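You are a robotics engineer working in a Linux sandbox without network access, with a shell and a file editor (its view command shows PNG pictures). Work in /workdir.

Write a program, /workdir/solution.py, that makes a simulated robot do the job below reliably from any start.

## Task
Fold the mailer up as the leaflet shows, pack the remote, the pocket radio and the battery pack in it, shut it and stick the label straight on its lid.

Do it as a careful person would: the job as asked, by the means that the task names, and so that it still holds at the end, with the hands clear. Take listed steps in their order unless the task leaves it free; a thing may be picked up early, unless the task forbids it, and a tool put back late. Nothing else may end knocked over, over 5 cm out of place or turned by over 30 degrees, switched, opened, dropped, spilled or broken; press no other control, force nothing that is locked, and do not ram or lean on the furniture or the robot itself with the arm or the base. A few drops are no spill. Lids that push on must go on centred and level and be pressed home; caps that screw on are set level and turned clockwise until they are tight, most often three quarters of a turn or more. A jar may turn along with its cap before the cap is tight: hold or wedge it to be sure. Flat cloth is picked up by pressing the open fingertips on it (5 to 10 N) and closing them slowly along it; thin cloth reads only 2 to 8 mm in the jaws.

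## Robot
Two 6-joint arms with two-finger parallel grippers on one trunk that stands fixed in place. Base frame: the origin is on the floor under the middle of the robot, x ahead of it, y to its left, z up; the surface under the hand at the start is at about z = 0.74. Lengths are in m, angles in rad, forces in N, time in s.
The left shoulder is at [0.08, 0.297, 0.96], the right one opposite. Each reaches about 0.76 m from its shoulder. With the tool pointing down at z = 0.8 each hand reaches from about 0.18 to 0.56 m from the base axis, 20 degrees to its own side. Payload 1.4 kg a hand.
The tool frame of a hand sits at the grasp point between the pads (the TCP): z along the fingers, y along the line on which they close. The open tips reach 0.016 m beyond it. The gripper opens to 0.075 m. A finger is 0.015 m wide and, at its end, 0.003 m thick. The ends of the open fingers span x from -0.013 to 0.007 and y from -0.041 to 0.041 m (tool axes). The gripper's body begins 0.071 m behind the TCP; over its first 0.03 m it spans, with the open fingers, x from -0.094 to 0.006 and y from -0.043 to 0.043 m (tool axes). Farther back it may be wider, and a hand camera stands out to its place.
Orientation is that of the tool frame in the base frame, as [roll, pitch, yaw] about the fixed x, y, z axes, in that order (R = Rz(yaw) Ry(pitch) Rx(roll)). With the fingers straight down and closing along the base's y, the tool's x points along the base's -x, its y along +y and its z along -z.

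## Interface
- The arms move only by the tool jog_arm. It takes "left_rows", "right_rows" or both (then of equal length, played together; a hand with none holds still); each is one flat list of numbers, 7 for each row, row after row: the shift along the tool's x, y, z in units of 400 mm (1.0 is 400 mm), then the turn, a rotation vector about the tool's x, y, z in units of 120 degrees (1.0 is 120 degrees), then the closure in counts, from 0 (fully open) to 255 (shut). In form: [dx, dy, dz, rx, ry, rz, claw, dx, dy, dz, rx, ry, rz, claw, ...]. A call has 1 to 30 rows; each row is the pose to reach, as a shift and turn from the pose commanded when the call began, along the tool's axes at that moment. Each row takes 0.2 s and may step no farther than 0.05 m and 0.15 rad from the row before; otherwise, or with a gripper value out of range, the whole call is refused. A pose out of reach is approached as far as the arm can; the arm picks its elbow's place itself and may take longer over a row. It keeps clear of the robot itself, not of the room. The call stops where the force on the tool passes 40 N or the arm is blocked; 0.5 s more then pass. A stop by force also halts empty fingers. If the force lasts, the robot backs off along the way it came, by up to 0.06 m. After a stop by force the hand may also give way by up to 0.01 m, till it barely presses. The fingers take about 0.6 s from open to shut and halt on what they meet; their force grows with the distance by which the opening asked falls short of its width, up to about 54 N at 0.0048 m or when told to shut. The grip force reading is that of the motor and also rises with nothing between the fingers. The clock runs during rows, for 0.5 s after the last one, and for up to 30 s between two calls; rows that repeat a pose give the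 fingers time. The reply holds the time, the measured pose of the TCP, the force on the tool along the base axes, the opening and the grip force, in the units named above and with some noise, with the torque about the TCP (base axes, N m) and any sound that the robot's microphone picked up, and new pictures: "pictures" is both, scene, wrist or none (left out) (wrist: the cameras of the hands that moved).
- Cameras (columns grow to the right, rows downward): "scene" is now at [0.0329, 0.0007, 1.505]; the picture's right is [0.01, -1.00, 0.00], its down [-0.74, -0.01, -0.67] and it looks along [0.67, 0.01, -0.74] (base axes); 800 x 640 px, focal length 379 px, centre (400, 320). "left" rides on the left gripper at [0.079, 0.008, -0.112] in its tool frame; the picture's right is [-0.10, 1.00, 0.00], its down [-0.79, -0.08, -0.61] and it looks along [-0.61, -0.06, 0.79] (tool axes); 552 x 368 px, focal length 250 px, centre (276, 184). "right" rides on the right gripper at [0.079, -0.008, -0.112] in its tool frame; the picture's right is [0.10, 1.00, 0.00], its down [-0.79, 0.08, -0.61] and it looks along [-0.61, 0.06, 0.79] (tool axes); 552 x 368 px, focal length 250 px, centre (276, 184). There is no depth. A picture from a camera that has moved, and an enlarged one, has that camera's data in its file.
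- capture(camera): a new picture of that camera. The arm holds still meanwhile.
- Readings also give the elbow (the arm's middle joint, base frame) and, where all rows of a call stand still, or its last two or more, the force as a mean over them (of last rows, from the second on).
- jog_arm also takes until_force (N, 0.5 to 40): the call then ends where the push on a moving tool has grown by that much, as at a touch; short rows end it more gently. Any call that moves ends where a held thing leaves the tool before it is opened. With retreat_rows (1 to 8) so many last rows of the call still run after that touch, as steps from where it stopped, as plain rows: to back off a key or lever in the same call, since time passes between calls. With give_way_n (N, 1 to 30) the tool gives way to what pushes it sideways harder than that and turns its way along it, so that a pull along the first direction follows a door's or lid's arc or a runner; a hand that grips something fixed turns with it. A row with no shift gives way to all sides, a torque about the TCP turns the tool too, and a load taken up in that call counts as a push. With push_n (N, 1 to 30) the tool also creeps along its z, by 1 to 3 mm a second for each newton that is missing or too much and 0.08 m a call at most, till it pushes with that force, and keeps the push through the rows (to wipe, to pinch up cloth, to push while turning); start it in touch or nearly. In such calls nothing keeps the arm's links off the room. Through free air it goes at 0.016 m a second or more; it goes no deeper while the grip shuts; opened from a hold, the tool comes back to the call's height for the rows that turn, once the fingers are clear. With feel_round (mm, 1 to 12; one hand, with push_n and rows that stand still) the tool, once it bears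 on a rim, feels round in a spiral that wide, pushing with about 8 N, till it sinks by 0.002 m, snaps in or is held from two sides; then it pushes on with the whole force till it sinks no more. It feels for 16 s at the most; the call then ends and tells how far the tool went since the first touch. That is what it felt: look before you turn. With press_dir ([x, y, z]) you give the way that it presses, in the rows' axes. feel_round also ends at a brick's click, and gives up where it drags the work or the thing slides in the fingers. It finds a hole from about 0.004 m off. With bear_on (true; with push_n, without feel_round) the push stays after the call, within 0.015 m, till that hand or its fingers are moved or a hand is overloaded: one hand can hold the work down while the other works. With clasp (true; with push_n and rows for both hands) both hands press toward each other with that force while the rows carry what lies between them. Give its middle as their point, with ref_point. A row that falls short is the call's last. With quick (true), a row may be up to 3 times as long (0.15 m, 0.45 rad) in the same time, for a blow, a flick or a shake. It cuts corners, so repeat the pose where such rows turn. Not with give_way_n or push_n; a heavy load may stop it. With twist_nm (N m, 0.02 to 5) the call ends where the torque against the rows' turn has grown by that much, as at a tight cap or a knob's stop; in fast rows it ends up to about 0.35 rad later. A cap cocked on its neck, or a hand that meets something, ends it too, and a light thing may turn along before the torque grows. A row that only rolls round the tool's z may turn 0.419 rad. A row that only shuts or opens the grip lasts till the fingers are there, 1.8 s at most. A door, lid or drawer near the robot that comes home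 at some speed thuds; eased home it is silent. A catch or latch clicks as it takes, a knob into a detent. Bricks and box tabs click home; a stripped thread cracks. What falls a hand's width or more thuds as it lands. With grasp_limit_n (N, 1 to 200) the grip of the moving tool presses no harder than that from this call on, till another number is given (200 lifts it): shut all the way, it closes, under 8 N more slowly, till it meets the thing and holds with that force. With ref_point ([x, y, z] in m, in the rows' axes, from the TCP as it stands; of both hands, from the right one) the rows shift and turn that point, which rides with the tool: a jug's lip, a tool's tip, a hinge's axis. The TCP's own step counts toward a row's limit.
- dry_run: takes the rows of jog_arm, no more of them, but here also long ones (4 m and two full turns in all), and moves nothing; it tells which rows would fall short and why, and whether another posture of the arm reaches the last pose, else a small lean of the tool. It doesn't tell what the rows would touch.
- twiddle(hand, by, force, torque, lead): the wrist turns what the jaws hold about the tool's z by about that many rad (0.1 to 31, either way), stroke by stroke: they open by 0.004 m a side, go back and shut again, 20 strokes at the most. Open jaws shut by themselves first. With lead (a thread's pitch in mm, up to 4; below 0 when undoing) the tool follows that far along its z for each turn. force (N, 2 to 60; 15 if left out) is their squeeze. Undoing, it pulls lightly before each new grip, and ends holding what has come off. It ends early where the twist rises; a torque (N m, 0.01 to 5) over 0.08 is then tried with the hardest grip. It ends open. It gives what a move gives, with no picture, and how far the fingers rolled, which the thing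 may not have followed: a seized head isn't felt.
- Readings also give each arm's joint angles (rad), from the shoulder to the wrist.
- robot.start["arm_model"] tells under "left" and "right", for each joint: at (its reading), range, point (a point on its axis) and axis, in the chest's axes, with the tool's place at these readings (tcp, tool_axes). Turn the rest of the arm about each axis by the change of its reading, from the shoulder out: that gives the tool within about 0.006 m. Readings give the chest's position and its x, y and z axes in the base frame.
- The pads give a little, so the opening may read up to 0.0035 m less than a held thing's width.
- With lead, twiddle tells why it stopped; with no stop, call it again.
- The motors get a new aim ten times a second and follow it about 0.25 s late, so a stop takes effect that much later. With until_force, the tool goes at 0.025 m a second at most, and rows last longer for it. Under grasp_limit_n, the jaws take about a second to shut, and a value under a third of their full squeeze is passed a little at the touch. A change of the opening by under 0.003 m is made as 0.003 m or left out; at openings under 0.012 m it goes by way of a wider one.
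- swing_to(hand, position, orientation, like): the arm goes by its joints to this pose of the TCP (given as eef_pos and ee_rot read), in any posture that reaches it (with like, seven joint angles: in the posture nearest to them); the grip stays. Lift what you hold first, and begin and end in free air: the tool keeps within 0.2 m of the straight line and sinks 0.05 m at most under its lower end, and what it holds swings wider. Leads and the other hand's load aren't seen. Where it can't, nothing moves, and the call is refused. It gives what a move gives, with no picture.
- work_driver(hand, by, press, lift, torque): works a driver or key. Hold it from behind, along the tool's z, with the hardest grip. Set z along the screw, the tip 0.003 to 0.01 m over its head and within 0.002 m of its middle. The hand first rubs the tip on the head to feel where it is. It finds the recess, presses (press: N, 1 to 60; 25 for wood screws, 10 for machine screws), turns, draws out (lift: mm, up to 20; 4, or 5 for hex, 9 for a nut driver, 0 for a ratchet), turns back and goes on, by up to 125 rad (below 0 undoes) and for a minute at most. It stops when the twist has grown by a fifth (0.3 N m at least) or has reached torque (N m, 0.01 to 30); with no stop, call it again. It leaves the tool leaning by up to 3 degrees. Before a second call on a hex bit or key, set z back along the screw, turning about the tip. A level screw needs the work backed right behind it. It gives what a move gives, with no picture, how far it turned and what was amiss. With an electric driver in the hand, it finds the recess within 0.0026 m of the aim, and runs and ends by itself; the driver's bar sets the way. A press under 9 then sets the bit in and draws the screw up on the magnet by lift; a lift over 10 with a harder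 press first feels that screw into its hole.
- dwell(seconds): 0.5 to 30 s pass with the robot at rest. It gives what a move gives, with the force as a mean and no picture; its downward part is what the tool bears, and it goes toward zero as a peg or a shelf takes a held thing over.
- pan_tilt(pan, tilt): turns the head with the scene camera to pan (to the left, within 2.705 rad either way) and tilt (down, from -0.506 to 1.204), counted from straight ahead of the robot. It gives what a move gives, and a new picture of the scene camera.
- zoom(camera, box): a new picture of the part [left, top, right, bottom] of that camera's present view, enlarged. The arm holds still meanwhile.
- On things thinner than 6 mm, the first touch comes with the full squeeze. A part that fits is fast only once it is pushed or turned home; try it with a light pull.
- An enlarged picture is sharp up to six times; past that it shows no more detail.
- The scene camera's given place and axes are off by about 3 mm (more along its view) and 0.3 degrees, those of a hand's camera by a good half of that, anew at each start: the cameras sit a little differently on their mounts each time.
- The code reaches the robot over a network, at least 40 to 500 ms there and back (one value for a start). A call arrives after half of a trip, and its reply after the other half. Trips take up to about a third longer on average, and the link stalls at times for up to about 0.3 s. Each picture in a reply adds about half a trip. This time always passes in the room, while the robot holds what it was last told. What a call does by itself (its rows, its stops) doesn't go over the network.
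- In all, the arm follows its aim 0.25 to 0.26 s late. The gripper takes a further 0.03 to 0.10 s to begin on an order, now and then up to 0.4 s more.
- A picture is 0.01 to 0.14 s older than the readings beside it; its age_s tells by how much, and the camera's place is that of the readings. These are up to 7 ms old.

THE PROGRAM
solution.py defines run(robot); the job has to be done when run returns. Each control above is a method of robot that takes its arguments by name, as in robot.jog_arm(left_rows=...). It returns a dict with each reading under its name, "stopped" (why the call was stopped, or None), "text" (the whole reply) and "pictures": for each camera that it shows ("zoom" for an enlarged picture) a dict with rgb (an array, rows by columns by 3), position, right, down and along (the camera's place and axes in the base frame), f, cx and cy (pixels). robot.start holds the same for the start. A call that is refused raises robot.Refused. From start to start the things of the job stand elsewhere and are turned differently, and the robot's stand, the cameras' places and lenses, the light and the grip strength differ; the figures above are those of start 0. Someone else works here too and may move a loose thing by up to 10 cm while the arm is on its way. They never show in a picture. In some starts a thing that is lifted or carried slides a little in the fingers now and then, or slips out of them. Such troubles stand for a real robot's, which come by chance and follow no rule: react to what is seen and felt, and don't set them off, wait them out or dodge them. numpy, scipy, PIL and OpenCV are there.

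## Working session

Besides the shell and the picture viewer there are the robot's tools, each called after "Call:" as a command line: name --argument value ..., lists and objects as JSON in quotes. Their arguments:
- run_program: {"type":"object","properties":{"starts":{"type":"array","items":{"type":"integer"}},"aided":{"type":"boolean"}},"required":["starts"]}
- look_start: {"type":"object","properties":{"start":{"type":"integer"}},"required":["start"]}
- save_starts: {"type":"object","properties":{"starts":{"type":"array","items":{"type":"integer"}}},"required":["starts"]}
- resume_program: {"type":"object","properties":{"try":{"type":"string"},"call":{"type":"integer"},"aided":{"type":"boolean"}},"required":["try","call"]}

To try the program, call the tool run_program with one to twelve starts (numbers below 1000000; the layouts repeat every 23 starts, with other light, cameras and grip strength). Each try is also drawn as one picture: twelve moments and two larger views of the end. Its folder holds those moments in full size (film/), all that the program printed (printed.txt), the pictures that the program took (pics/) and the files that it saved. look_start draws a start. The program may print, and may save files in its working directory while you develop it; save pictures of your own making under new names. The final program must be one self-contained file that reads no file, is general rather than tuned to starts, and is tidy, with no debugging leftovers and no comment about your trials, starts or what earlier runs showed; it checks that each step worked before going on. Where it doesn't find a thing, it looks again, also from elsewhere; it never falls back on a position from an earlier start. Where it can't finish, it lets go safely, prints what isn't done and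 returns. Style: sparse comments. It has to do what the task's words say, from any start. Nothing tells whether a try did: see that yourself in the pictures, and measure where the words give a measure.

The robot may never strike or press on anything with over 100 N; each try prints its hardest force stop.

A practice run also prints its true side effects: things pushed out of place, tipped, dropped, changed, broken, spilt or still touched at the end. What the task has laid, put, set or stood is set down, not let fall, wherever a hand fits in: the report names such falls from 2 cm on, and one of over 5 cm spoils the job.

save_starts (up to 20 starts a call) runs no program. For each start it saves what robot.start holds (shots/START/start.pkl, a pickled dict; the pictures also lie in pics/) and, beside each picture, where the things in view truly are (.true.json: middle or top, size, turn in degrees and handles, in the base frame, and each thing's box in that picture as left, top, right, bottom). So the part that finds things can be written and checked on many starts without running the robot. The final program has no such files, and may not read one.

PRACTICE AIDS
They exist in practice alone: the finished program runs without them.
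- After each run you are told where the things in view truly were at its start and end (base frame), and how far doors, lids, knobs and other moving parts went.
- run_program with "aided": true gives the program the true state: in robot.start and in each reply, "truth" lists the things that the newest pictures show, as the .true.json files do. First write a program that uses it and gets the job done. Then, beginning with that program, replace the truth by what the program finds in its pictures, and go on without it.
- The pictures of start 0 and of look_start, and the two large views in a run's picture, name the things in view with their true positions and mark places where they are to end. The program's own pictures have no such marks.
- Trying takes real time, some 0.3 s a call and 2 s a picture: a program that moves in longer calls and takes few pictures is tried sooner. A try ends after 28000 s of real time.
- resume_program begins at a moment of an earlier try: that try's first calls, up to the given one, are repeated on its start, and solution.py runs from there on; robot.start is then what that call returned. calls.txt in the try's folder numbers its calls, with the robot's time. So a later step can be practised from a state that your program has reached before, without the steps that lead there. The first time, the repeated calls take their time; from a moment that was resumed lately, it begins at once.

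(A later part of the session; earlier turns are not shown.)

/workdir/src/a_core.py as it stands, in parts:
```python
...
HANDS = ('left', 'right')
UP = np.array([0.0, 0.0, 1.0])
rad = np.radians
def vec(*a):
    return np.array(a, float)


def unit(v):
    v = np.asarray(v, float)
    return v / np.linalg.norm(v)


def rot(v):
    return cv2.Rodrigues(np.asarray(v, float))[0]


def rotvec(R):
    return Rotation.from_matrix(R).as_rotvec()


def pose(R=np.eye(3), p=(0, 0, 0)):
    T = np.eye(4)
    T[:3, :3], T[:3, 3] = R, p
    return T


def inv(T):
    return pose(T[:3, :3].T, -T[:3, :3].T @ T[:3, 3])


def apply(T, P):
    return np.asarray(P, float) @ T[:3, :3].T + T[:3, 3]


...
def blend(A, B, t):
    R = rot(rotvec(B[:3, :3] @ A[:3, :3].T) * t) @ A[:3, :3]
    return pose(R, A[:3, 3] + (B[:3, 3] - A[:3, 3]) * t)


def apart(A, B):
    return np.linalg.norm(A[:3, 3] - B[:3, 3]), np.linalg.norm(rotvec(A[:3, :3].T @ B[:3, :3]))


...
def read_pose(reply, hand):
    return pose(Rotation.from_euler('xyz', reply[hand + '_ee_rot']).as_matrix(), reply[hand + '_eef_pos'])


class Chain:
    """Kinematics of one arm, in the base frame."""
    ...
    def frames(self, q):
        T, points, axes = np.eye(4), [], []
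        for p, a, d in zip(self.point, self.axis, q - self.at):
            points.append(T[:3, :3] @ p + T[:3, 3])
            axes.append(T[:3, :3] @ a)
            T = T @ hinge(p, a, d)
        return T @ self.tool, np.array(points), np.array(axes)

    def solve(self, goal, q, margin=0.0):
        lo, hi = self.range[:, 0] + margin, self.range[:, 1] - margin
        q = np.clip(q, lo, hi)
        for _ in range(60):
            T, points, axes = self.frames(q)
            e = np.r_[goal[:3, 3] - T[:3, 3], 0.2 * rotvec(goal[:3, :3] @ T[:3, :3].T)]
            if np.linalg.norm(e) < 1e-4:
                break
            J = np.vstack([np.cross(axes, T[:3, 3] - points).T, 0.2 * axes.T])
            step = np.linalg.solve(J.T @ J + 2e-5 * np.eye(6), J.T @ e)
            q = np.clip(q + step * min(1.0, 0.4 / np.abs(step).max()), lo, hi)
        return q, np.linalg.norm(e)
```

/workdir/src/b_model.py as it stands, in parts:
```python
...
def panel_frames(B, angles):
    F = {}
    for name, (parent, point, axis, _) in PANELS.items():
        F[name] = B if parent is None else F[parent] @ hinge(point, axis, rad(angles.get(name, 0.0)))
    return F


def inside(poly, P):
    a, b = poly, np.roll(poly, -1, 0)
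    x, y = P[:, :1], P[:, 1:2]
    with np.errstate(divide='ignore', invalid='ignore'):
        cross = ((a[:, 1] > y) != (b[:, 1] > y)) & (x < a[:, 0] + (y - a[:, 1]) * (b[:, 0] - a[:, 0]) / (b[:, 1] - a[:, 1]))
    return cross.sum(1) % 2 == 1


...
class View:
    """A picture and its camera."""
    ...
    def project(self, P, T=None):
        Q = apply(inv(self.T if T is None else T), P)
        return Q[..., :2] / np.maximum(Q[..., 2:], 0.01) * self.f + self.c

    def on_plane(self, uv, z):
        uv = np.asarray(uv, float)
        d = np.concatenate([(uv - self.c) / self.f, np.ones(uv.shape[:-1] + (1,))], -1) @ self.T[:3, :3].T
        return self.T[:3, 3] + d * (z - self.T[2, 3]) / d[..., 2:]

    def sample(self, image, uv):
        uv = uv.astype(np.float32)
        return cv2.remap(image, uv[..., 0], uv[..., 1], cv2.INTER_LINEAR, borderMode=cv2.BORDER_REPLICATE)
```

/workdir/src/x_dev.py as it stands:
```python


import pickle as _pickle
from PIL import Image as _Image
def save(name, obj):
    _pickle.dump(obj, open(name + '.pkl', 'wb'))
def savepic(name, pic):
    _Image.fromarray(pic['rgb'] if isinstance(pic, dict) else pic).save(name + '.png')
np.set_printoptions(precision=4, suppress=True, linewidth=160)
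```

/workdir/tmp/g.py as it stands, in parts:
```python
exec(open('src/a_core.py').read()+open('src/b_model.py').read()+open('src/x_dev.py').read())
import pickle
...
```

View /workdir/tmp/v.png

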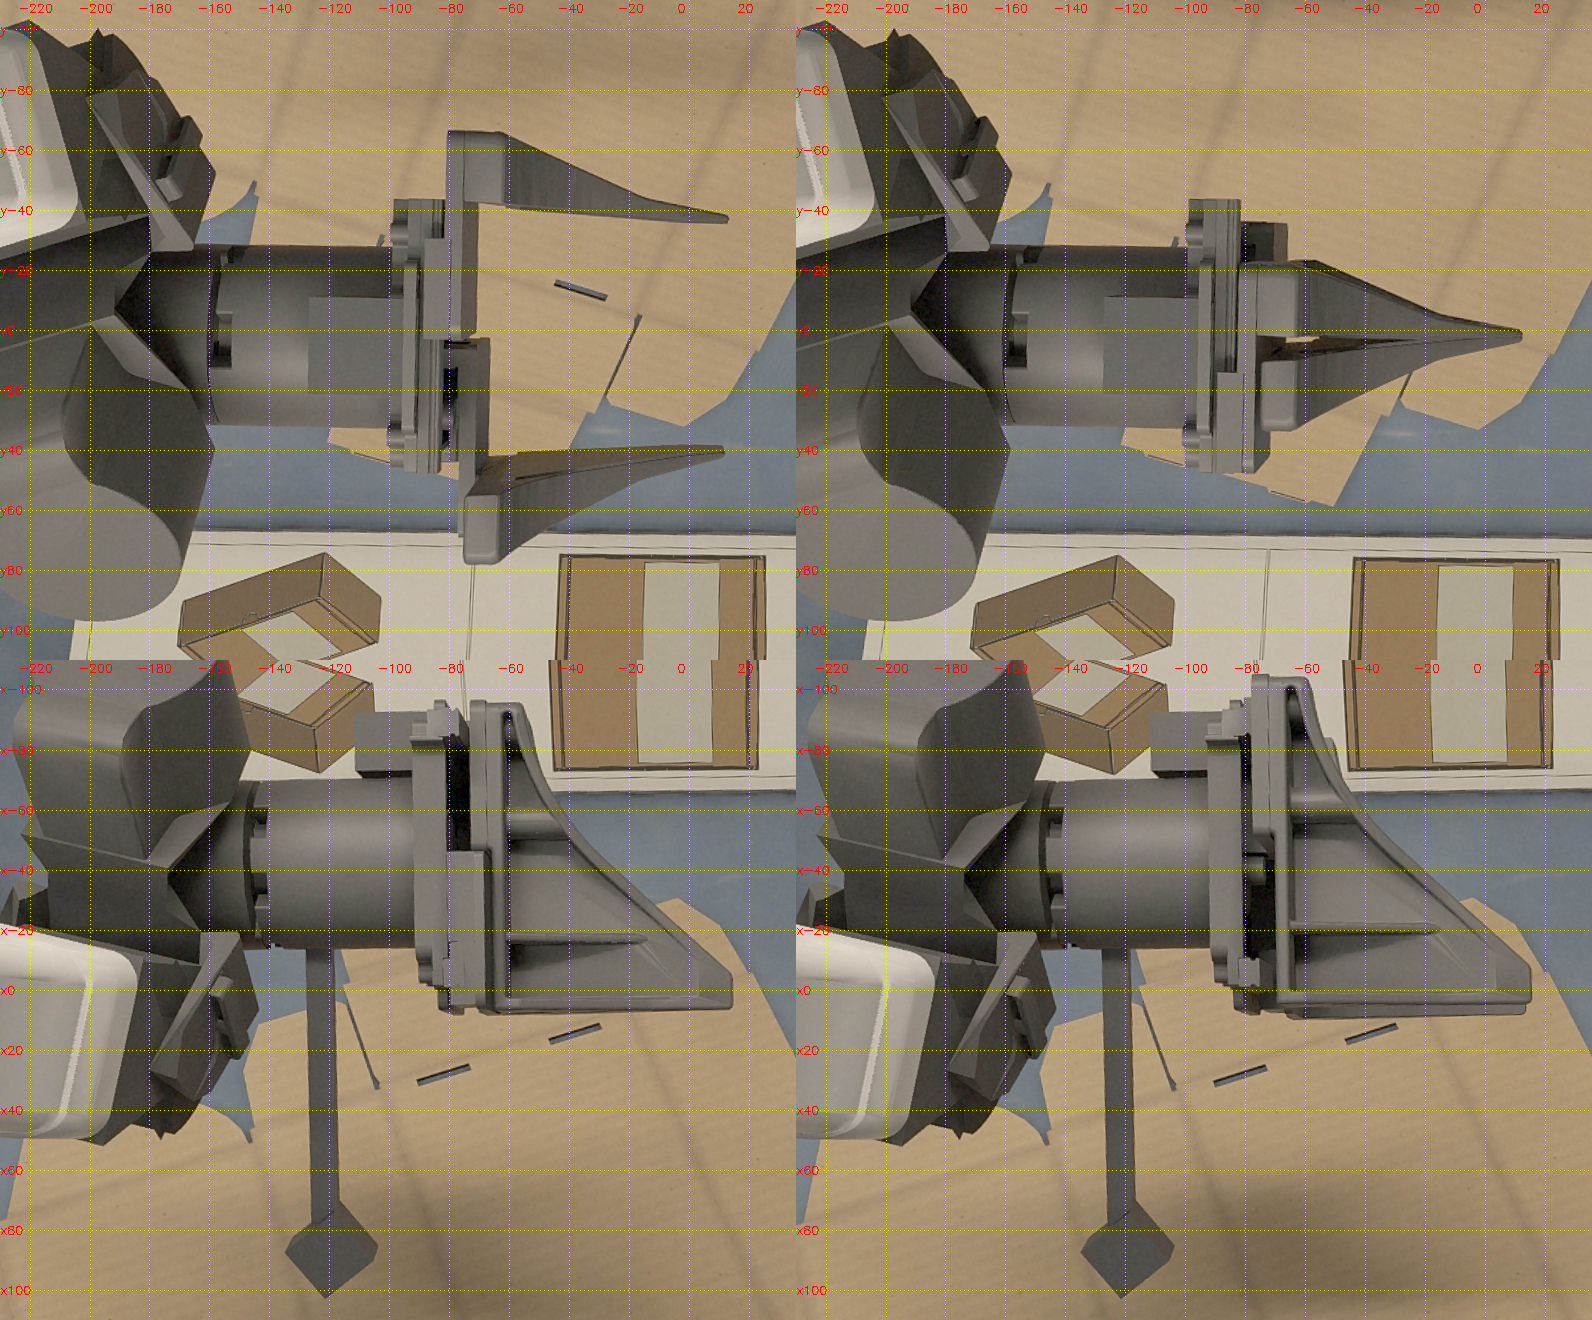

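```bash
cd /workdir
cat > src/c_robot.py <<'EOF'


# ---------------------------------------------------------------- the robot
TABLE = 0.74
TIP = 0.015
OPEN, SHUT = 0, 255
LAG = vec(2.8, 6.0, 5.0, 2.6, 3.6, 3.8) / 1000


class Trouble(Exception):
    pass


def claw_for(gap):
    return float(np.clip(255 * (1 - gap / 0.075), 0, 255))


def tool_at(tip, along, x_hint):
    """Tool pose with the shut fingertips at tip, the fingers along `along` and the camera toward x_hint."""
    z = unit(along)
    x = unit(x_hint - z * (z @ x_hint))
    return pose(np.array([x, np.cross(z, x), z]).T, tip - TIP * z)


def heading(azimuth, tilt):
    """Unit vector that leans from straight down by tilt toward azimuth (degrees)."""
    a, t = rad(azimuth), rad(tilt)
    return vec(np.sin(t) * np.cos(a), np.sin(t) * np.sin(a), -np.cos(t))


def shifted(T, d):
    return pose(T[:3, :3], T[:3, 3] + d)


def hand_hulls(gap):
    """Convex pieces of the gripper, in the tool frame."""
    def slabs(*cuts):
        return np.array([(x, y, z) for z, xs, ys in cuts for x in xs for y in ys]) / 1000
    h, out = 500 * gap, []
    for s in (-1, 1):
        cuts = [(15, (-6, 6.5), (s * h, s * (h + 2.5))), (-15, (-35, 7), (s * h, s * (h + 8))),
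                (-58, (-78, 7), (s * (h + 3), s * (h + 27))), (-76, (-94, 7), (s * (h + 3), s * (h + 27)))]
        out += [slabs(*cuts[:2]), slabs(*cuts[1:])]
    return out + [slabs((-68, (-94, 7), (-45, 45)), (-98, (-94, 7), (-45, 45))),
                  slabs((-98, (-92, -15), (-29, 29)), (-160, (-73, -15), (-29, 29))),
                  slabs((-117, (-15, 75), (-12, 12)), (-127, (-15, 75), (-12, 12))),
                  slabs((-104, (72, 100), (-20, 20)), (-136, (72, 100), (-20, 20)))]


class Arm:
    """One arm, with a model of how its true pose differs from its readings."""

    def __init__(self, start, hand):
        self.hand, self.side = hand, 1 if hand == 'left' else -1
        self.chain = Chain(start, hand)
        self.error = np.zeros(12)
        self.q = self.chain.at
        self.order = read_pose(start, hand)
        self.lead = np.zeros(6)
        self.claw = claw_for(start[hand + '_finger_gap'])
        self.mount = inv(self.order) @ View(start['pictures'][hand]).T
        self.sights = []
        self.read(start)
        self.aim_q = self.q

    def read(self, reply):
        seed = np.array(reply[self.hand + '_joint angles'])[Chain.JOINTS]
        self.q = self.chain.solve(read_pose(reply, self.hand), seed, -0.1)[0]
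        self.gap, self.force = reply[self.hand + '_finger_gap'], np.array(reply[self.hand + '_wrist_force'])

    def stand(self, e):
        return pose(rot(e[:3]), e[3:6] + self.chain.point[0] - rot(e[:3]) @ self.chain.point[0])

    def true(self, q, e=None):
        e = self.error if e is None else e
        return self.stand(e) @ self.chain.frames(q + e[6:12])[0]

    def joints_for(self, T, seed, margin=0.02):
        off = self.error[6:12]
        q, miss = self.chain.solve(inv(self.stand(self.error)) @ T, seed + off, margin, off)
        return q - off, miss

    @property
    def now(self):
        return self.true(self.q)

    @property
    def aim(self):
        return self.true(self.aim_q)

    @property
    def tip(self):
        return apply(self.now, [0, 0, TIP])

    def calibrate(self):
        """Fit the error model, and the camera's place on the hand, to the camera poses seen so far."""
        spread = np.r_[[0.015] * 3, [0.015] * 3, 0.008, 0.008, 0.008, 0.08, 0.008, 0.08]

        def misfit(x):
            out = [x[:12] / spread, x[12:15] / 0.003, x[15:] / self.mount_doubt]
            for q, T, W in self.sights:
                D = inv(T) @ self.true(q, x) @ self.mount @ pose(rot(x[12:15]), x[15:])
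                out.append(W @ np.r_[rotvec(D[:3, :3]), D[:3, 3]])
            return np.concatenate(out)
        fit = least_squares(misfit, np.r_[self.error, np.zeros(6)], loss='soft_l1', f_scale=2.0)
        self.error = fit.x[:12]
        self.camera = self.mount @ pose(rot(fit.x[12:15]), fit.x[15:])
        return fit.fun[18:].reshape(-1, 6)

    mount_doubt = 0.002


class Robot:
    def __init__(self, robot):
        self.robot, self.calls = robot, 0
        self.left, self.right = (Arm(robot.start, h) for h in HANDS)
        self.arms = (self.left, self.right)
        for arm in self.arms:
            arm.camera = arm.mount
        self.head_fix = np.eye(4)
        self.head = View(robot.start['pictures']['scene'])
        self.heard = []

    def call(self, name, **args):
        self.calls += 1
        self.reply = getattr(self.robot, name)(**args)
        if 'left_eef_pos' in self.reply:
            for arm in self.arms:
                arm.read(self.reply)
        return self.reply

    def turn_head(self, target):
        d = target - self.head.T[:3, 3]
        tilt = min(1.2, np.arctan2(-d[2], np.hypot(d[0], d[1])))
        self.head = View(self.call('pan_tilt', pan=float(np.arctan2(d[1], d[0])), tilt=float(tilt))['pictures']['scene'])
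        return self.head

    def overview(self, points=None, margin=0.1):
        """A picture of the head camera, enlarged round the given points."""
        if points is None:
            view = View(self.call('capture', camera='scene')['pictures']['scene'])
        else:
            uv = self.head.project(points, self.head_fix @ self.head.T)
            middle, size = (uv.max(0) + uv.min(0)) / 2, np.ptp(uv, axis=0) * (1 + 2 * margin)
            half = np.clip(max(size[0] / 10, size[1] / 8), 13.4, 79) * vec(5, 4)
            middle = np.clip(middle, half, vec(self.head.w, self.head.h) - half)
            view = View(self.call('zoom', camera='scene', box=[int(round(b)) for b in np.r_[middle - half, middle + half]])['pictures']['zoom'])
        view.T = self.head_fix @ self.head.T
        return view

    def hand_view(self, arm, reply=None):
        reply = reply or self.call('capture', camera=arm.hand)
        return View(reply['pictures'][arm.hand], arm.now @ arm.camera)

    def play(self, plans, **options):
        """Run rows given per arm as lists of (joint angles, claw)."""
        count = max(len(p) for p in plans.values())
        pieces = -(-count // 30)
        size = -(-count // pieces)
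        pictures = options.pop('pictures', 'none')
        for first in range(0, count, size):
            args = {}
            for arm, plan in plans.items():
                rows, origin = [], inv(arm.order)
                for i in range(first, min(count, first + size)):
                    q, arm.claw = plan[min(i, len(plan) - 1)]
                    arm.lead = np.clip(arm.lead + (q - arm.aim_q) / 0.004, -1, 1)
                    arm.aim_q, arm.order = q, arm.chain.frames(q + LAG * arm.lead)[0]
                    D = origin @ arm.order
                    rows += [*(D[:3, 3] / 0.4), *(rotvec(D[:3, :3]) / rad(120)), arm.claw]
                args[arm.hand + '_rows'] = [float(r) for r in rows]
            reply = self.call('jog_arm', pictures=pictures if first + size >= count else 'none', **args, **options)
            if reply['stopped']:
                for arm in plans:
                    arm.aim_q, arm.order, arm.lead = arm.q, arm.chain.frames(arm.q)[0], np.zeros(6)
                break
        return reply

    def move(self, ways, speed=0.15, rest=0, **options):
        """Move along straight pieces. ways: per arm a list of poses, or of (pose, claw); the lists run in step."""
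        ways = {a: [w if isinstance(w, tuple) else (w, None) for w in (way if isinstance(way, list) else [way])]
                for a, way in ways.items()}
        plans = {a: [(a.aim_q, a.claw)] for a in ways}
        for k in range(max(len(w) for w in ways.values())):
            legs, n = {}, 1
            for arm, way in ways.items():
                q, claw = plans[arm][-1]
                here = arm.true(q)
                goal, new = way[k] if k < len(way) else (here, None)
                d, a = apart(here, goal)
                n = max(n, int(np.ceil(max(d / (0.2 * speed), a / min(0.11, 1.3 * speed)) - 1e-6)))
                legs[arm] = here, goal, claw, claw if new is None else new
            for arm, (here, goal, claw, new) in legs.items():
                for i in range(1, n + 1):
                    q, miss = arm.joints_for(blend(here, goal, i / n), plans[arm][-1][0])
                    self.note_miss(arm, miss, k)
                    plans[arm].append((q, claw + (new - claw) * i / n))
        return self.play({a: p[1:] + [p[-1]] * rest for a, p in plans.items()}, **options)

    def note_miss(self, arm, miss, k):
        if miss > 0.003:
            print('out of reach', arm.hand, k, round(miss, 3))

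    def travel(self, goals, **options):
        """Move by the joints, through free air."""
        ends = {}
        for arm, goal in goals.items():
            goal, claw = goal if isinstance(goal, tuple) else (goal, arm.claw)
            q, miss = arm.joints_for(goal, arm.chain.at)
            self.note_miss(arm, miss, -1)
            ends[arm] = q, claw
        n = 1
        while True:
            plans = {a: [(a.aim_q + (q - a.aim_q) * i / n, claw) for i in range(n + 1)] for a, (q, claw) in ends.items()}
            worst = 0.0
            for arm, plan in plans.items():
                T = [arm.true(q) for q, _ in plan]
                worst = max([worst] + [max(np.divide(apart(A, B), (0.04, 0.11))) for A, B in zip(T, T[1:])])
            if worst <= 1:
                return self.play({a: p[1:] for a, p in plans.items()}, **options)
            n = max(n + 1, int(n * worst))

    def grip(self, claws, **options):
        return self.play({a: [(a.aim_q, c)] for a, c in claws.items()}, **options)

    def settle(self, goals, within=0.001, tries=3):
        """Trim the aim until the hands are at their goals."""
        for _ in range(tries):
            ways = {}
            for arm, goal in goals.items():
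                e = apply(goal, [0, 0, TIP]) - arm.tip
                if np.linalg.norm(e) > within:
                    ways[arm] = shifted(arm.aim, 0.7 * e * min(1, 0.01 / np.linalg.norm(e)))
            if not ways:
                return
            self.move(ways)
EOF
python3 - <<'EOF'
import re
p='src/a_core.py';s=open(p).read()
s=s.replace("""    def solve(self, goal, q, margin=0.0):
        lo, hi = self.range[:, 0] + margin, self.range[:, 1] - margin
""","""    def solve(self, goal, q, margin=0.0, offset=0.0):
        lo, hi = self.range[:, 0] + margin + offset, self.range[:, 1] - margin + offset
""")
open(p,'w').write(s)
EOF
cat > src/d_see.py <<'EOF'


# ---------------------------------------------------------------- seeing
def tints(view):
    """Brownness and log brightness of a picture."""
    if not hasattr(view, 'tints'):
        im = cv2.GaussianBlur(view.rgb.astype(np.float32), (0, 0), 0.8)
        total = im.sum(2) + 20
        view.tints = (im[..., 0] - im[..., 2]) / total, np.log(total)
    return view.tints


def robot_mask(view, arms, grow=5):
    """Where the arms and hands lie in a picture."""
    mask = np.zeros((view.h, view.w), np.uint8)
    ball = np.array([unit(p) for p in np.array(np.meshgrid(*[[-1, 0, 1]] * 3)).reshape(3, -1).T if p.any()])
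    for arm in arms:
        T = arm.now
        joints = apply(arm.stand(arm.error), arm.chain.frames(arm.q + arm.error[6:])[1])
        hulls = [apply(T, h) for h in hand_hulls(arm.gap)]
        if np.linalg.norm(view.T[:3, 3] - apply(T, arm.camera[:3, 3])) < 0.03:
            hulls = hulls[:5]
        else:
            hulls += [np.vstack([joints[i] + r * ball, joints[j] + r * ball])
                      for i, j, r in ((1, 2, 0.055), (2, 3, 0.06), (3, 4, 0.055), (4, 5, 0.055))]
        for hull in hulls:
            hull = hull[apply(inv(view.T), hull)[:, 2] > 0.015]
            if len(hull) > 2:
                cv2.fillConvexPoly(mask, cv2.convexHull(np.clip(view.project(hull), -9000, 9000).astype(np.int32)), 1)
    return cv2.dilate(mask, np.ones((2 * grow + 1,) * 2, np.uint8)).astype(np.float32)


def flat_outline():
    P, N = (np.vstack([r[i][r[2]] for r in RIMS.values()]) for i in (0, 1))
    keep = ~np.any([inside(p[3], (P + 0.006 * N)[:, :2]) for p in PANELS.values()], 0) & (abs(P[:, 0]) < 0.2365)
    P, N = list(P[keep]), list(N[keep])
    for sx in (-1, 1):
        for y in (-0.053, -0.010, 0.0, 0.010, 0.053):
            P, N = P + [vec(sx * 0.237, y, 0)], N + [vec(sx, 0, 0)]
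    return np.array(P), np.array(N)


FLAT = flat_outline()


def edge_search(view, image, uv, n, reach, mask):
    """Strongest fall of `image` along each normal: its offset and its strength."""
    s = np.arange(-reach, reach + 0.1, 0.5)
    U = uv[:, None] + n[:, None] * s[:, None]
    g = view.sample(image, U - n[:, None]) - view.sample(image, U + n[:, None])
    g *= (view.sample(mask, U) < 0.01) & (U > 3).all(-1) & (U < [view.w - 4, view.h - 4]).all(-1)
    g *= (view.sample(mask, uv[:, None]) < 0.01) & (uv > 3).all(1)[:, None] & (uv < [view.w - 4, view.h - 4]).all(1)[:, None]
    best = g.max(1)
    w = np.maximum(g - 0.5 * best[:, None], 0) * (abs(s - s[g.argmax(1)][:, None]) < 2.1) + 1e-9
    return (w * s).sum(1) / w.sum(1), best


def image_normals(view, P, along, out, T=None):
    uv = view.project(P, T)
    t = view.project(P + 0.001 * along, T) - uv
    n = np.c_[t[:, 1], -t[:, 0]] / (np.linalg.norm(t, axis=1)[:, None] + 1e-9)
    return uv, n * np.where(((view.project(P + 0.001 * out, T) - uv) * n).sum(1) < 0, -1, 1)[:, None]


def camera_from_blank(view, B, mask, reaches, doubt):
    """The camera's pose that fits the flat blank's outline; also its information matrix and the share that fits."""
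    P, N = apply(B, FLAT[0] + [0, 0, CARD]), FLAT[1] @ B[:3, :3].T
    T = view.T
    for reach in reaches:
        E = P - np.outer(((T[:3, 3] - P) * N).sum(1) > 0, UP * CARD / 2)
        uv, n = image_normals(view, E, np.cross(UP, N), N, T)
        offset, strength = edge_search(view, tints(view)[0], uv, n, reach, mask)
        ok = (strength > 0.04) & (apply(inv(T), E)[:, 2] > 0.03)
        if ok.sum() < 30:
            return T, np.zeros((6, 6)), 0.0
        E, goal, n = E[ok], (uv + n * offset[:, None])[ok], n[ok]

        def misfit(x):
            moved = T @ pose(rot(x[:3]), x[3:])
            D = inv(view.T) @ moved
            return np.r_[((view.project(E, moved) - goal) * n).sum(1), rotvec(D[:3, :3]) / doubt[0], D[:3, 3] / doubt[1]]
        fit = least_squares(misfit, np.zeros(6), loss='cauchy', f_scale=max(0.7, reach / 6), max_nfev=15)
        T = T @ pose(rot(fit.x[:3]), fit.x[3:])
    return T, fit.jac.T @ fit.jac, np.mean(abs(fit.fun[:-6]) < 1.2)


def top_view(view, image, z, step):
    """Resample a picture on a level plane; rows run along the base's x, columns along its y."""
    x, y = np.meshgrid(np.arange(0.0, 0.95, step), np.arange(-0.75, 0.85, step), indexing='ij')
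    uv = view.project(np.stack([x, y, np.full_like(x, z)], -1)).astype(np.float32)
    return cv2.remap(image, uv[..., 0], uv[..., 1], cv2.INTER_LINEAR), lambda r, c: vec(r * step, c * step - 0.75)


def flat_pose(x, y, yaw):
    return pose(rot([0, 0, yaw]), (x, y, TABLE))


def yaw_of(T):
    return np.arctan2(T[1, 0], T[0, 0])


def find_blank(view, mask):
    """Rough pose of the flat blank, by matching its shape with the brown in the picture."""
    step, half = 0.004, 90
    brown = tints(view)[0]
    score, place = top_view(view, (np.clip((brown - 0.10) / 0.04, -1, 1) * (1 - mask)).astype(np.float32), TABLE, step)
    score = cv2.copyMakeBorder(score, half, half, half, half, cv2.BORDER_CONSTANT, value=0)
    best = (-1, None)
    for yaw in rad(np.arange(0, 360, 3)):
        shape = np.zeros((2 * half + 1,) * 2, np.uint8)
        for panel in PANELS.values():
            cv2.fillPoly(shape, [np.round((panel[3] @ rot([0, 0, yaw])[:2, :2].T)[:, ::-1] / step + half).astype(np.int32)], 1)
        template = 2.0 * shape - cv2.dilate(shape, np.ones((9, 9), np.uint8))
        _, value, _, (c, r) = cv2.minMaxLoc(cv2.matchTemplate(score, template.astype(np.float32), cv2.TM_CCORR))
        best = max(best, (value / abs(template).sum(), flat_pose(*place(r, c), yaw)), key=lambda b: b[0])
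    return best[1] if best[0] > 0.4 else None
EOF
cat > tmp/t1.py <<'EOF'
for f in 'a_core b_model c_robot d_see x_dev'.split(): exec(open(f'src/{f}.py').read())
import pickle,json,time
for s in range(12):
    st=pickle.load(open(f'shots/{s}/start.pkl','rb'))
    class R: start=st
    b=Robot(R); v=b.head; m=robot_mask(v,b.arms); t=time.time()
    B=find_blank(v,m); tr=json.load(open(f'shots/{s}/pics/000_scene.true.json'))['things'][0]
    br=tints(v)[0]
    if B is None: print(s,None); continue
    T,H,fr=camera_from_blank(v,B,m,(6,4,3,2),(0.05,0.05)); B2=v.T@inv(T)@B
    print(s,B[:2,3],np.degrees(yaw_of(B)).round(1),B2[:3,3],np.degrees(yaw_of(B2)).round(1),fr.round(2),tr['centre'],tr['yaw'],round(time.time()-t,1),'brown card/table',v.sample(br,v.project(apply(B,[[0,0,0],[0,.2,0],[.2,.15,0],[-.2,.15,0]]))[None])[0].round(2))
    if s==3: im=v.rgb.copy(); im[m>0,1]//=2; savepic('tmp/v',im)
# fingertips in wrist pictures
EOF
python3 tmp/t1.py
```

```text
0 [0.496 0.058] 21.0 [0.4924 0.0575 0.7428] 19.6 1.0 [0.492, 0.056, 0.741] 19.0 0.3 brown card/table [ 0.2   0.2  -0.04 -0.03]
1 [0.4   0.126] -123.0 [0.3943 0.1263 0.7476] -123.5 0.97 [0.403, 0.129, 0.741] -123.0 0.3 brown card/table [ 0.17  0.16 -0.08 -0.09]
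2 [ 0.424 -0.018] -123.0 [ 0.4212 -0.0159  0.745 ] -122.4 1.0 [0.427, -0.012, 0.741] -122.0 0.3 brown card/table [ 0.2   0.07 -0.02 -0.04]
3 [ 0.404 -0.038] -108.0 [ 0.3985 -0.0386  0.7474] -106.7 1.0 [0.404, -0.04, 0.741] -107.0 0.3 brown card/table [ 0.17  0.07 -0.03 -0.04]
4 [0.324 0.098] -93.0 [0.317  0.0932 0.7561] -92.8 0.96 [0.327, 0.101, 0.741] -93.0 0.3 brown card/table [ 0.18  0.17  0.03 -0.08]
5 [ 0.368 -0.05 ] -81.0 [ 0.364  -0.0501  0.748 ] -81.6 0.92 [0.365, -0.052, 0.741] -82.0 0.3 brown card/table [ 0.2   0.18  0.06 -0.05]
6 [ 0.46  -0.134] -33.0 [ 0.4479 -0.1307  0.7524] -34.0 0.93 [0.459, -0.134, 0.741] -34.0 0.3 brown card/table [ 0.2   0.2  -0.04 -0.03]
7 [ 0.412 -0.082] -87.0 [ 0.405  -0.082   0.7496] -85.9 1.0 [0.415, -0.078, 0.741] -86.0 0.3 brown card/table [ 0.2   0.19  0.07 -0.04]
8 [0.476 0.082] -147.0 [0.469 0.084 0.751] -148.5 1.0 [0.468, 0.08, 0.741] -149.0 0.3 brown card/table [ 0.19  0.18 -0.04 -0.05]
9 [ 0.428 -0.158] -117.0 [ 0.419  -0.1582  0.7505] -117.7 0.83 [0.424, -0.166, 0.741] -118.0 0.3 brown card/table [ 0.21  0.06 -0.03 -0.05]
10 [ 0.388 -0.106] -87.0 [ 0.3811 -0.1043  0.7513] -86.8 1.0 [0.391, -0.102, 0.741] -87.0 0.3 brown card/table [0.19 0.19 0.05 0.  ]
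11 [0.416 0.066] -60.0 [0.409  0.0619 0.7519] -60.3 0.92 [0.421, 0.061, 0.741] -60.0 0.3 brown card/table [ 0.05  0.19  0.05 -0.05]
```

View /workdir/runs/004_start0/w0.png

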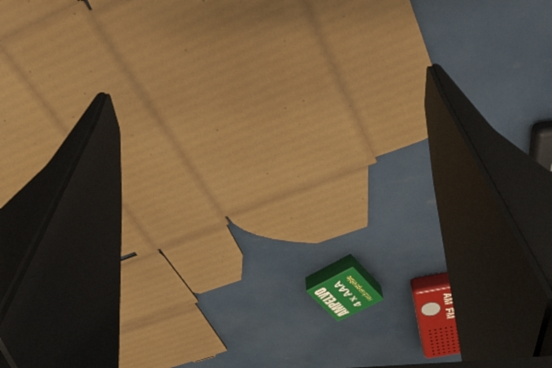

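```bash
cd /workdir; python3 - <<'EOF'
p='src/d_see.py';s=open(p).read()
s=s.replace('''    """Brownness and log brightness of a picture."""''','''    """Brownness, log brightness, and a brownness that blurs evenly across edges."""''')
s=s.replace("view.tints = (im[..., 0] - im[..., 2]) / total, np.log(total)","""warm = im[..., 0] - im[..., 2]
        view.tints = warm / total, np.log(total), warm / np.percentile(total[::4, ::4], 85)""")
s=s.replace("edge_search(view, tints(view)[0], uv, n, reach, mask)","edge_search(view, tints(view)[2], uv, n, reach, mask)")
s=s.replace("ok = (strength > 0.04)","ok = (strength > 0.03)")
s=s.replace("UP * CARD / 2)","UP * CARD / 4)")
open(p,'w').write(s)
EOF
python3 tmp/t1.py | cut -c1-100; cat > tmp/t2.py <<'EOF'
for f in 'a_core b_model c_robot d_see x_dev'.split(): exec(open(f'src/{f}.py').read())
import pickle,json,time
ims=[]
for s in range(12):
    st=pickle.load(open(f'shots/{s}/start.pkl','rb'))
    class R: start=st
    b=Robot(R);row=[]
    for a in b.arms:
        v=View(st['pictures'][a.hand],a.mount)
        for sg in (-1,1):
            u=v.project(vec(0.0065,sg*(a.gap/2+0.001),0.015)); 
            g=np.stack(np.meshgrid(np.arange(-12,12,.2),np.arange(-12,16,.2)),-1)+u
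            im=(255*(v.sample(v.rgb,g)/255)**.6).astype('u1'); im[60,:]=im[:,60]=(255,0,0); row.append(im)
    ims.append(np.vstack(row))
savepic('tmp/v',np.hstack(ims))
EOF
python3 tmp/t2.py
```

```text
0 [0.496 0.058] 21.0 [0.4937 0.0579 0.7404] 19.5 1.0 [0.492, 0.056, 0.741] 19.0 0.3 brown card/table
1 [0.4   0.126] -123.0 [0.396  0.1268 0.7442] -123.6 1.0 [0.403, 0.129, 0.741] -123.0 0.3 brown card
2 [ 0.424 -0.018] -123.0 [ 0.4229 -0.0162  0.7417] -122.4 1.0 [0.427, -0.012, 0.741] -122.0 0.3 brow
3 [ 0.404 -0.038] -108.0 [ 0.4002 -0.0389  0.7442] -106.7 1.0 [0.404, -0.04, 0.741] -107.0 0.3 brown
4 [0.324 0.098] -93.0 [0.3228 0.0957 0.7462] -92.8 1.0 [0.327, 0.101, 0.741] -93.0 0.3 brown card/ta
5 [ 0.368 -0.05 ] -81.0 [ 0.3656 -0.0504  0.7447] -81.7 1.0 [0.365, -0.052, 0.741] -82.0 0.3 brown c
6 [ 0.46  -0.134] -33.0 [ 0.4501 -0.1314  0.749 ] -33.8 1.0 [0.459, -0.134, 0.741] -34.0 0.3 brown c
7 [ 0.412 -0.082] -87.0 [ 0.4069 -0.0824  0.7463] -86.0 1.0 [0.415, -0.078, 0.741] -86.0 0.3 brown c
8 [0.476 0.082] -147.0 [0.4706 0.0842 0.7483] -148.5 1.0 [0.468, 0.08, 0.741] -149.0 0.3 brown card/
9 [ 0.428 -0.158] -117.0 [ 0.4215 -0.1588  0.7464] -117.7 1.0 [0.424, -0.166, 0.741] -118.0 0.3 brow
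10 [ 0.388 -0.106] -87.0 [ 0.3831 -0.1048  0.7476] -86.8 1.0 [0.391, -0.102, 0.741] -87.0 0.3 brown 
11 [0.416 0.066] -60.0 [0.4139 0.0619 0.7481] -60.0 1.0 [0.421, 0.061, 0.741] -60.0 0.3 brown card/t
```

View /workdir/tmp/v.png

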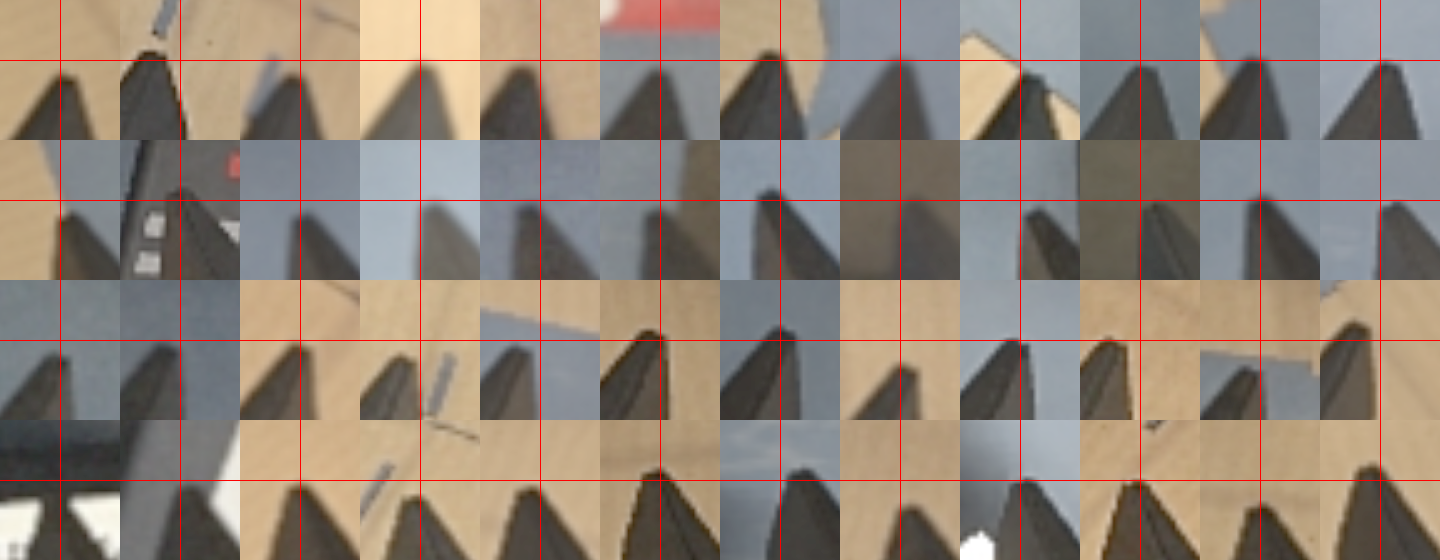

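```bash
cd /workdir; python3 - <<'EOF'
p='src/d_see.py';s=open(p).read()
s=s.replace("""            moved = T @ pose(rot(x[:3]), x[3:])
            D = inv(view.T) @ moved
            return np.r_[((view.project(E, moved) - goal) * n).sum(1), rotvec(D[:3, :3]) / doubt[0], D[:3, 3] / doubt[1]]
        fit = least_squares(misfit, np.zeros(6), loss='cauchy', f_scale=max(0.7, reach / 6), max_nfev=15)
        T = T @ pose(rot(fit.x[:3]), fit.x[3:])
    return T, fit.jac.T @ fit.jac, np.mean(abs(fit.fun[:-6]) < 1.2)""",
"""            moved = T @ pose(rot(x[:3]), x[3:6])
            D = inv(view.T) @ moved
            return np.r_[((view.project(E, moved) - goal) * n).sum(1) + x[6],
                         rotvec(D[:3, :3]) / doubt[0], D[:3, 3] / doubt[1], x[6] / 0.15]
        fit = least_squares(misfit, np.zeros(7), loss='cauchy', f_scale=max(0.7, reach / 6), max_nfev=15)
        T = T @ pose(rot(fit.x[:3]), fit.x[3:6])
    return T, np.linalg.inv(fit.jac.T @ fit.jac)[:6, :6], np.mean(abs(fit.fun[:-7]) < 1.2)""")
s=s.replace("return T, np.zeros((6, 6)), 0.0","return T, np.eye(6), 0.0").replace("its information matrix","its covariance")
s+='''

def find_fingertips(arm, views):
    """Where the open fingertips show in a hand camera, from pictures with different backgrounds."""
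    bright = np.percentile([v.rgb.astype(np.float32).sum(2) for v in views], 75, axis=0).astype(np.float32)
    found = []
    for s in (-1, 1):
        point = vec(0.006, s * (arm.gap / 2 + 0.001), 0.0145)
        grid = np.stack(np.meshgrid(np.arange(-12, 12, 0.2), np.arange(-9, 12, 0.2)), -1) + views[0].project(point, arm.mount)
        patch = views[0].sample(bright, grid)
        dark = patch < (np.percentile(patch[-15:], 10) + np.median(patch[:10])) / 2
        _, labels = cv2.connectedComponents(dark.astype(np.uint8))
        finger = labels == np.bincount(labels[-1][dark[-1]], minlength=1).argmax()
        top = np.argmax(finger.sum(1) >= 8)
        if 0 < top < 90:
            found.append((point, vec(grid[top:top + 5][finger[top:top + 5], 0].mean(), grid[top, 0, 1])))
    return [(point, (uv - views[0].c) / views[0].f) for point, uv in found]
'''
open(p,'w').write(s)
p='src/c_robot.py';s=open(p).read()
s=s.replace("""            out = [x[:12] / spread, x[12:15] / 0.003, x[15:] / self.mount_doubt]
            for q, T, W in self.sights:
                D = inv(T) @ self.true(q, x) @ self.mount @ pose(rot(x[12:15]), x[15:])
                out.append(W @ np.r_[rotvec(D[:3, :3]), D[:3, 3]])
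""","""            camera = self.mount @ pose(rot(x[12:15]), x[15:])
            out = [x[:12] / spread, x[12:15] / 0.003, x[15:] / 0.002]
            for point, ray in self.fingertips:
                seen = apply(inv(camera), point)
                out.append((seen[:2] / seen[2] - ray) / 0.002)
            for q, T, W in self.sights:
                D = inv(T) @ self.true(q, x) @ camera
                out.append(W @ np.r_[rotvec(D[:3, :3]), D[:3, 3]])
""")
s=s.replace("""        return fit.fun[18:].reshape(-1, 6)

    mount_doubt = 0.002
""","""        return fit.fun[18 + 2 * len(self.fingertips):].reshape(-1, 6)
""").replace("        self.sights = []\n","        self.camera, self.sights, self.fingertips = self.mount, [], []\n").replace("""        for arm in self.arms:
            arm.camera = arm.mount
""","")
open(p,'w').write(s)
EOF
cat > src/e_survey.py <<'EOF'


# ---------------------------------------------------------------- getting ready
def rest_pose(arm):
    return tool_at(vec(0.2, arm.side * (0.47 if arm.side > 0 else 0.42), 0.98), -UP, vec(-1, -0.8 * arm.side, 0))


def corners(B, angles):
    F = panel_frames(B, angles)
    return np.vstack([apply(F[n], np.c_[p[3], np.zeros(len(p[3]))]) for n, p in PANELS.items()])


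def azimuth_from(arm, point):
    d = point - arm.chain.point[0]
    return np.degrees(np.arctan2(d[1], d[0]))


class Job:
    def __init__(self, robot):
        self.bot = Robot(robot)
        self.left, self.right = self.bot.arms
        self.B, self.angles = None, {}

    def park(self, *arms):
        self.bot.travel({a: rest_pose(a) for a in arms or self.bot.arms})

    def survey(self):
        """Find the blank, and level the head camera on it."""
        bot = self.bot
        self.park()
        for target in (vec(0.44, 0, TABLE), vec(0.44, 0.25, TABLE), vec(0.44, -0.25, TABLE)):
            view = bot.turn_head(target)
            B = find_blank(view, robot_mask(view, bot.arms))
            if B is None:
                continue
            view = bot.overview(corners(B, {}))
            mask = robot_mask(view, bot.arms, 15)
            T, _, share = camera_from_blank(view, B, mask, (40, 25, 15, 8, 4, 3), (0.1, 0.1))
            if share > 0.6:
                seen = view.T @ inv(T) @ B
                self.B = flat_pose(*view.on_plane(view.project(seen[:3, 3]), TABLE)[:2], yaw_of(seen))
                bot.head_fix = self.B @ inv(seen)
                print('blank', self.B[:3, 3], np.degrees(yaw_of(self.B)), 'fix', seen[:3, 3] - self.B[:3, 3], np.degrees(rotvec(bot.head_fix[:3, :3])), share)
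                return
        raise Trouble('the flat mailer was not found')

    def sight(self, arm, view, reaches, doubt):
        T, cov, share = camera_from_blank(view, self.B, robot_mask(view, self.bot.arms, 8), reaches, doubt)
        if share > 0.75:
            cov = cov + np.diag([0.002 ** 2] * 3 + [0.0005 ** 2] * 3)
            return arm.q, T, np.linalg.cholesky(np.linalg.inv(cov)).T

    def learn_arm(self, arm):
        """Look at the blank from several postures and fit the arm's errors."""
        bot, views = self.bot, []
        middle = apply(self.B, [0, 0.05, 0]) * 0.5 + vec(0.4, 0, TABLE) * 0.5
        for dx, dy, z, tilt, swing, roll in ((-0.04, 0.10, 0.95, 0, 0, 0), (0.02, 0.02, 0.90, 15, 15, 50), (0.03, -0.06, 0.87, 30, 0, 85),
                                             (-0.08, -0.04, 0.85, 10, -25, 30), (-0.09, 0.08, 0.86, 10, -30, -40),
                                             (0.0, 0.05, 0.85, 25, 10, -85), (0.06, 0.11, 0.88, 20, -20, -45), (-0.02, 0.0, 0.92, 12, 20, 0)):
            tip = vec(middle[0] + dx, middle[1] + arm.side * dy, z)
            azimuth = azimuth_from(arm, tip)
            reach = np.linalg.norm((tip - arm.chain.point[0])[:2])
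            out = heading(azimuth, 90)
            along = rot(out * rad(swing * arm.side)) @ heading(azimuth, max(tilt, 250 * (reach - 0.44)))
            T = tool_at(tip, along, -out) @ pose(rot([0, 0, rad(roll * arm.side)]))
            view = bot.hand_view(arm, bot.travel({arm: (T, OPEN)}, pictures='wrist'))
            views.append(view)
            sight = self.sight(arm, view, (36, 28, 20, 12, 8, 5, 3) if len(arm.sights) < 2 else (12, 8, 5, 3), (0.2, 0.03))
            if sight:
                arm.sights.append(sight)
                arm.calibrate()
        arm.fingertips = find_fingertips(arm, views)
        misfit = arm.calibrate()
        print(arm.hand, len(arm.sights), len(arm.fingertips), 'rms', misfit.std(), 'base', arm.error[:6] * 1e3, np.degrees(arm.error[6:]), 'cam', (inv(arm.mount) @ arm.camera)[:3, 3] * 1e3)
        if len(arm.sights) < 4:
            raise Trouble(f'the {arm.hand} hand camera did not see the mailer')

    def get_ready(self):
        self.survey()
        for arm in self.bot.arms:
            self.learn_arm(arm)
            self.park(arm)
EOF
cat >> src/x_dev.py <<'EOF'
import base64 as _b64, zlib as _zlib
def checkpoint(job, name):
    bot = job.bot
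    def plain(o):
        return {k: v for k, v in o.__dict__.items() if k not in ('robot', 'bot', 'left', 'right', 'arms', 'chain', 'reply', 'head', 'arm', 'view')}
    save('ck_' + name, dict(job=plain(job), bot=plain(bot), arms=[plain(a) for a in bot.arms], chains=[a.chain.__dict__ for a in bot.arms],
                            head={k: v for k, v in bot.head.__dict__.items() if k not in ('rgb', 'tints')}, calls=bot.calls))
    print('CHECKPOINT', name, 'call', bot.calls, 'clock', bot.reply.get('clock'))
def restore(robot):
    d = _pickle.loads(_zlib.decompress(_b64.b64decode(STATE)))
    def make(cls, dd):
        o = cls.__new__(cls); o.__dict__.update(dd); return o
    job = make(Job, d['job']); bot = job.bot = make(Robot, d['bot']); bot.robot = robot
    bot.arms = tuple(make(Arm, a) for a in d['arms']); bot.left, bot.right = job.left, job.right = bot.arms
    for a, c in zip(bot.arms, d['chains']): a.chain = make(Chain, c)
    bot.head = make(View, d['head']); bot.reply = robot.start
    return job
def truth(reply):
    return {t['name'].replace('mailer ', ''): t for t in reply.get('truth', [])}
def tell(job, reply=None):
    T = truth(reply or job.bot.reply)
    m = T.get('mailer')
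    print('   TRUE', m and (m['centre'], m['yaw'], m['tilt']), {n: t['now'] for n, t in T.items() if t.get('now')})
_shots = []
def snap(job, name, size=0.2):
    v = job.bot.overview(apply(job.B, [[x, y, z] for x in (-size, size) for y in (-0.12, 0.15) for z in (0, 0.15)]), 0.0)
    print('SNAP', len(_shots), name); tell(job)
    im = v.rgb.copy(); cv2.putText(im, f'{len(_shots)} {name}', (8, 28), 0, 0.9, (255, 255, 0), 2)
    _shots.append(cv2.resize(im, (500, 400), interpolation=cv2.INTER_AREA))
    S = _shots + [0 * _shots[0]] * (-len(_shots) % 3)
    savepic('sheet', np.vstack([np.hstack(S[i:i + 3]) for i in range(0, len(S), 3)]))
    save(f'snap{len(_shots) - 1}', dict(view={k: x for k, x in v.__dict__.items() if k != 'tints'}, truth=job.bot.reply.get('truth'), B=job.B,
         arms=[dict(q=a.q, gap=a.gap) for a in job.bot.arms]))
    return v
EOF
cat > build.py <<'EOF'
import sys,glob,pickle,base64,zlib
parts=[open(f).read() for f in sorted(glob.glob('src/[a-w]_*.py'))]
if len(sys.argv)>1:
    parts.append(open('src/x_dev.py').read())
    if len(sys.argv)>2:
        raw=open(sys.argv[2],'rb').read(); print('resume at call',pickle.loads(raw)['calls'])
        parts.append('STATE = %r\n'%base64.b64encode(zlib.compress(raw)))
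    parts.append(open(sys.argv[1]).read())
s=''.join(parts); compile(s,'solution.py','exec'); open('solution.py','w').write(s)
EOF
cat > tmp/e3.py <<'EOF'
def run(robot):
    job=Job(robot)
    job.get_ready()
    checkpoint(job,'ready')
EOF
python3 build.py tmp/e3.py; python3 tmp/t1.py | cut -c1-90
```

```text
0 [0.496 0.058] 21.0 [0.4934 0.0578 0.7409] 19.5 1.0 [0.492, 0.056, 0.741] 19.0 0.4 brown 
1 [0.4   0.126] -123.0 [0.3958 0.1268 0.7445] -123.6 1.0 [0.403, 0.129, 0.741] -123.0 0.4 
2 [ 0.424 -0.018] -123.0 [ 0.4227 -0.0162  0.742 ] -122.4 1.0 [0.427, -0.012, 0.741] -122.
3 [ 0.404 -0.038] -108.0 [ 0.4001 -0.0389  0.7444] -106.7 1.0 [0.404, -0.04, 0.741] -107.0
4 [0.324 0.098] -93.0 [0.3226 0.0957 0.7466] -92.8 1.0 [0.327, 0.101, 0.741] -93.0 0.4 bro
5 [ 0.368 -0.05 ] -81.0 [ 0.3654 -0.0504  0.7451] -81.7 1.0 [0.365, -0.052, 0.741] -82.0 0
6 [ 0.46  -0.134] -33.0 [ 0.4498 -0.1313  0.7497] -33.8 1.0 [0.459, -0.134, 0.741] -34.0 0
7 [ 0.412 -0.082] -87.0 [ 0.4068 -0.0824  0.7464] -86.0 1.0 [0.415, -0.078, 0.741] -86.0 0
8 [0.476 0.082] -147.0 [0.4704 0.0842 0.7487] -148.5 1.0 [0.468, 0.08, 0.741] -149.0 0.3 b
9 [ 0.428 -0.158] -117.0 [ 0.4213 -0.1587  0.7467] -117.7 1.0 [0.424, -0.166, 0.741] -118.
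10 [ 0.388 -0.106] -87.0 [ 0.383  -0.1048  0.7478] -86.8 1.0 [0.391, -0.102, 0.741] -87.0 
11 [0.416 0.066] -60.0 [0.4136 0.0619 0.7486] -60.0 1.0 [0.421, 0.061, 0.741] -60.0 0.3 br
```

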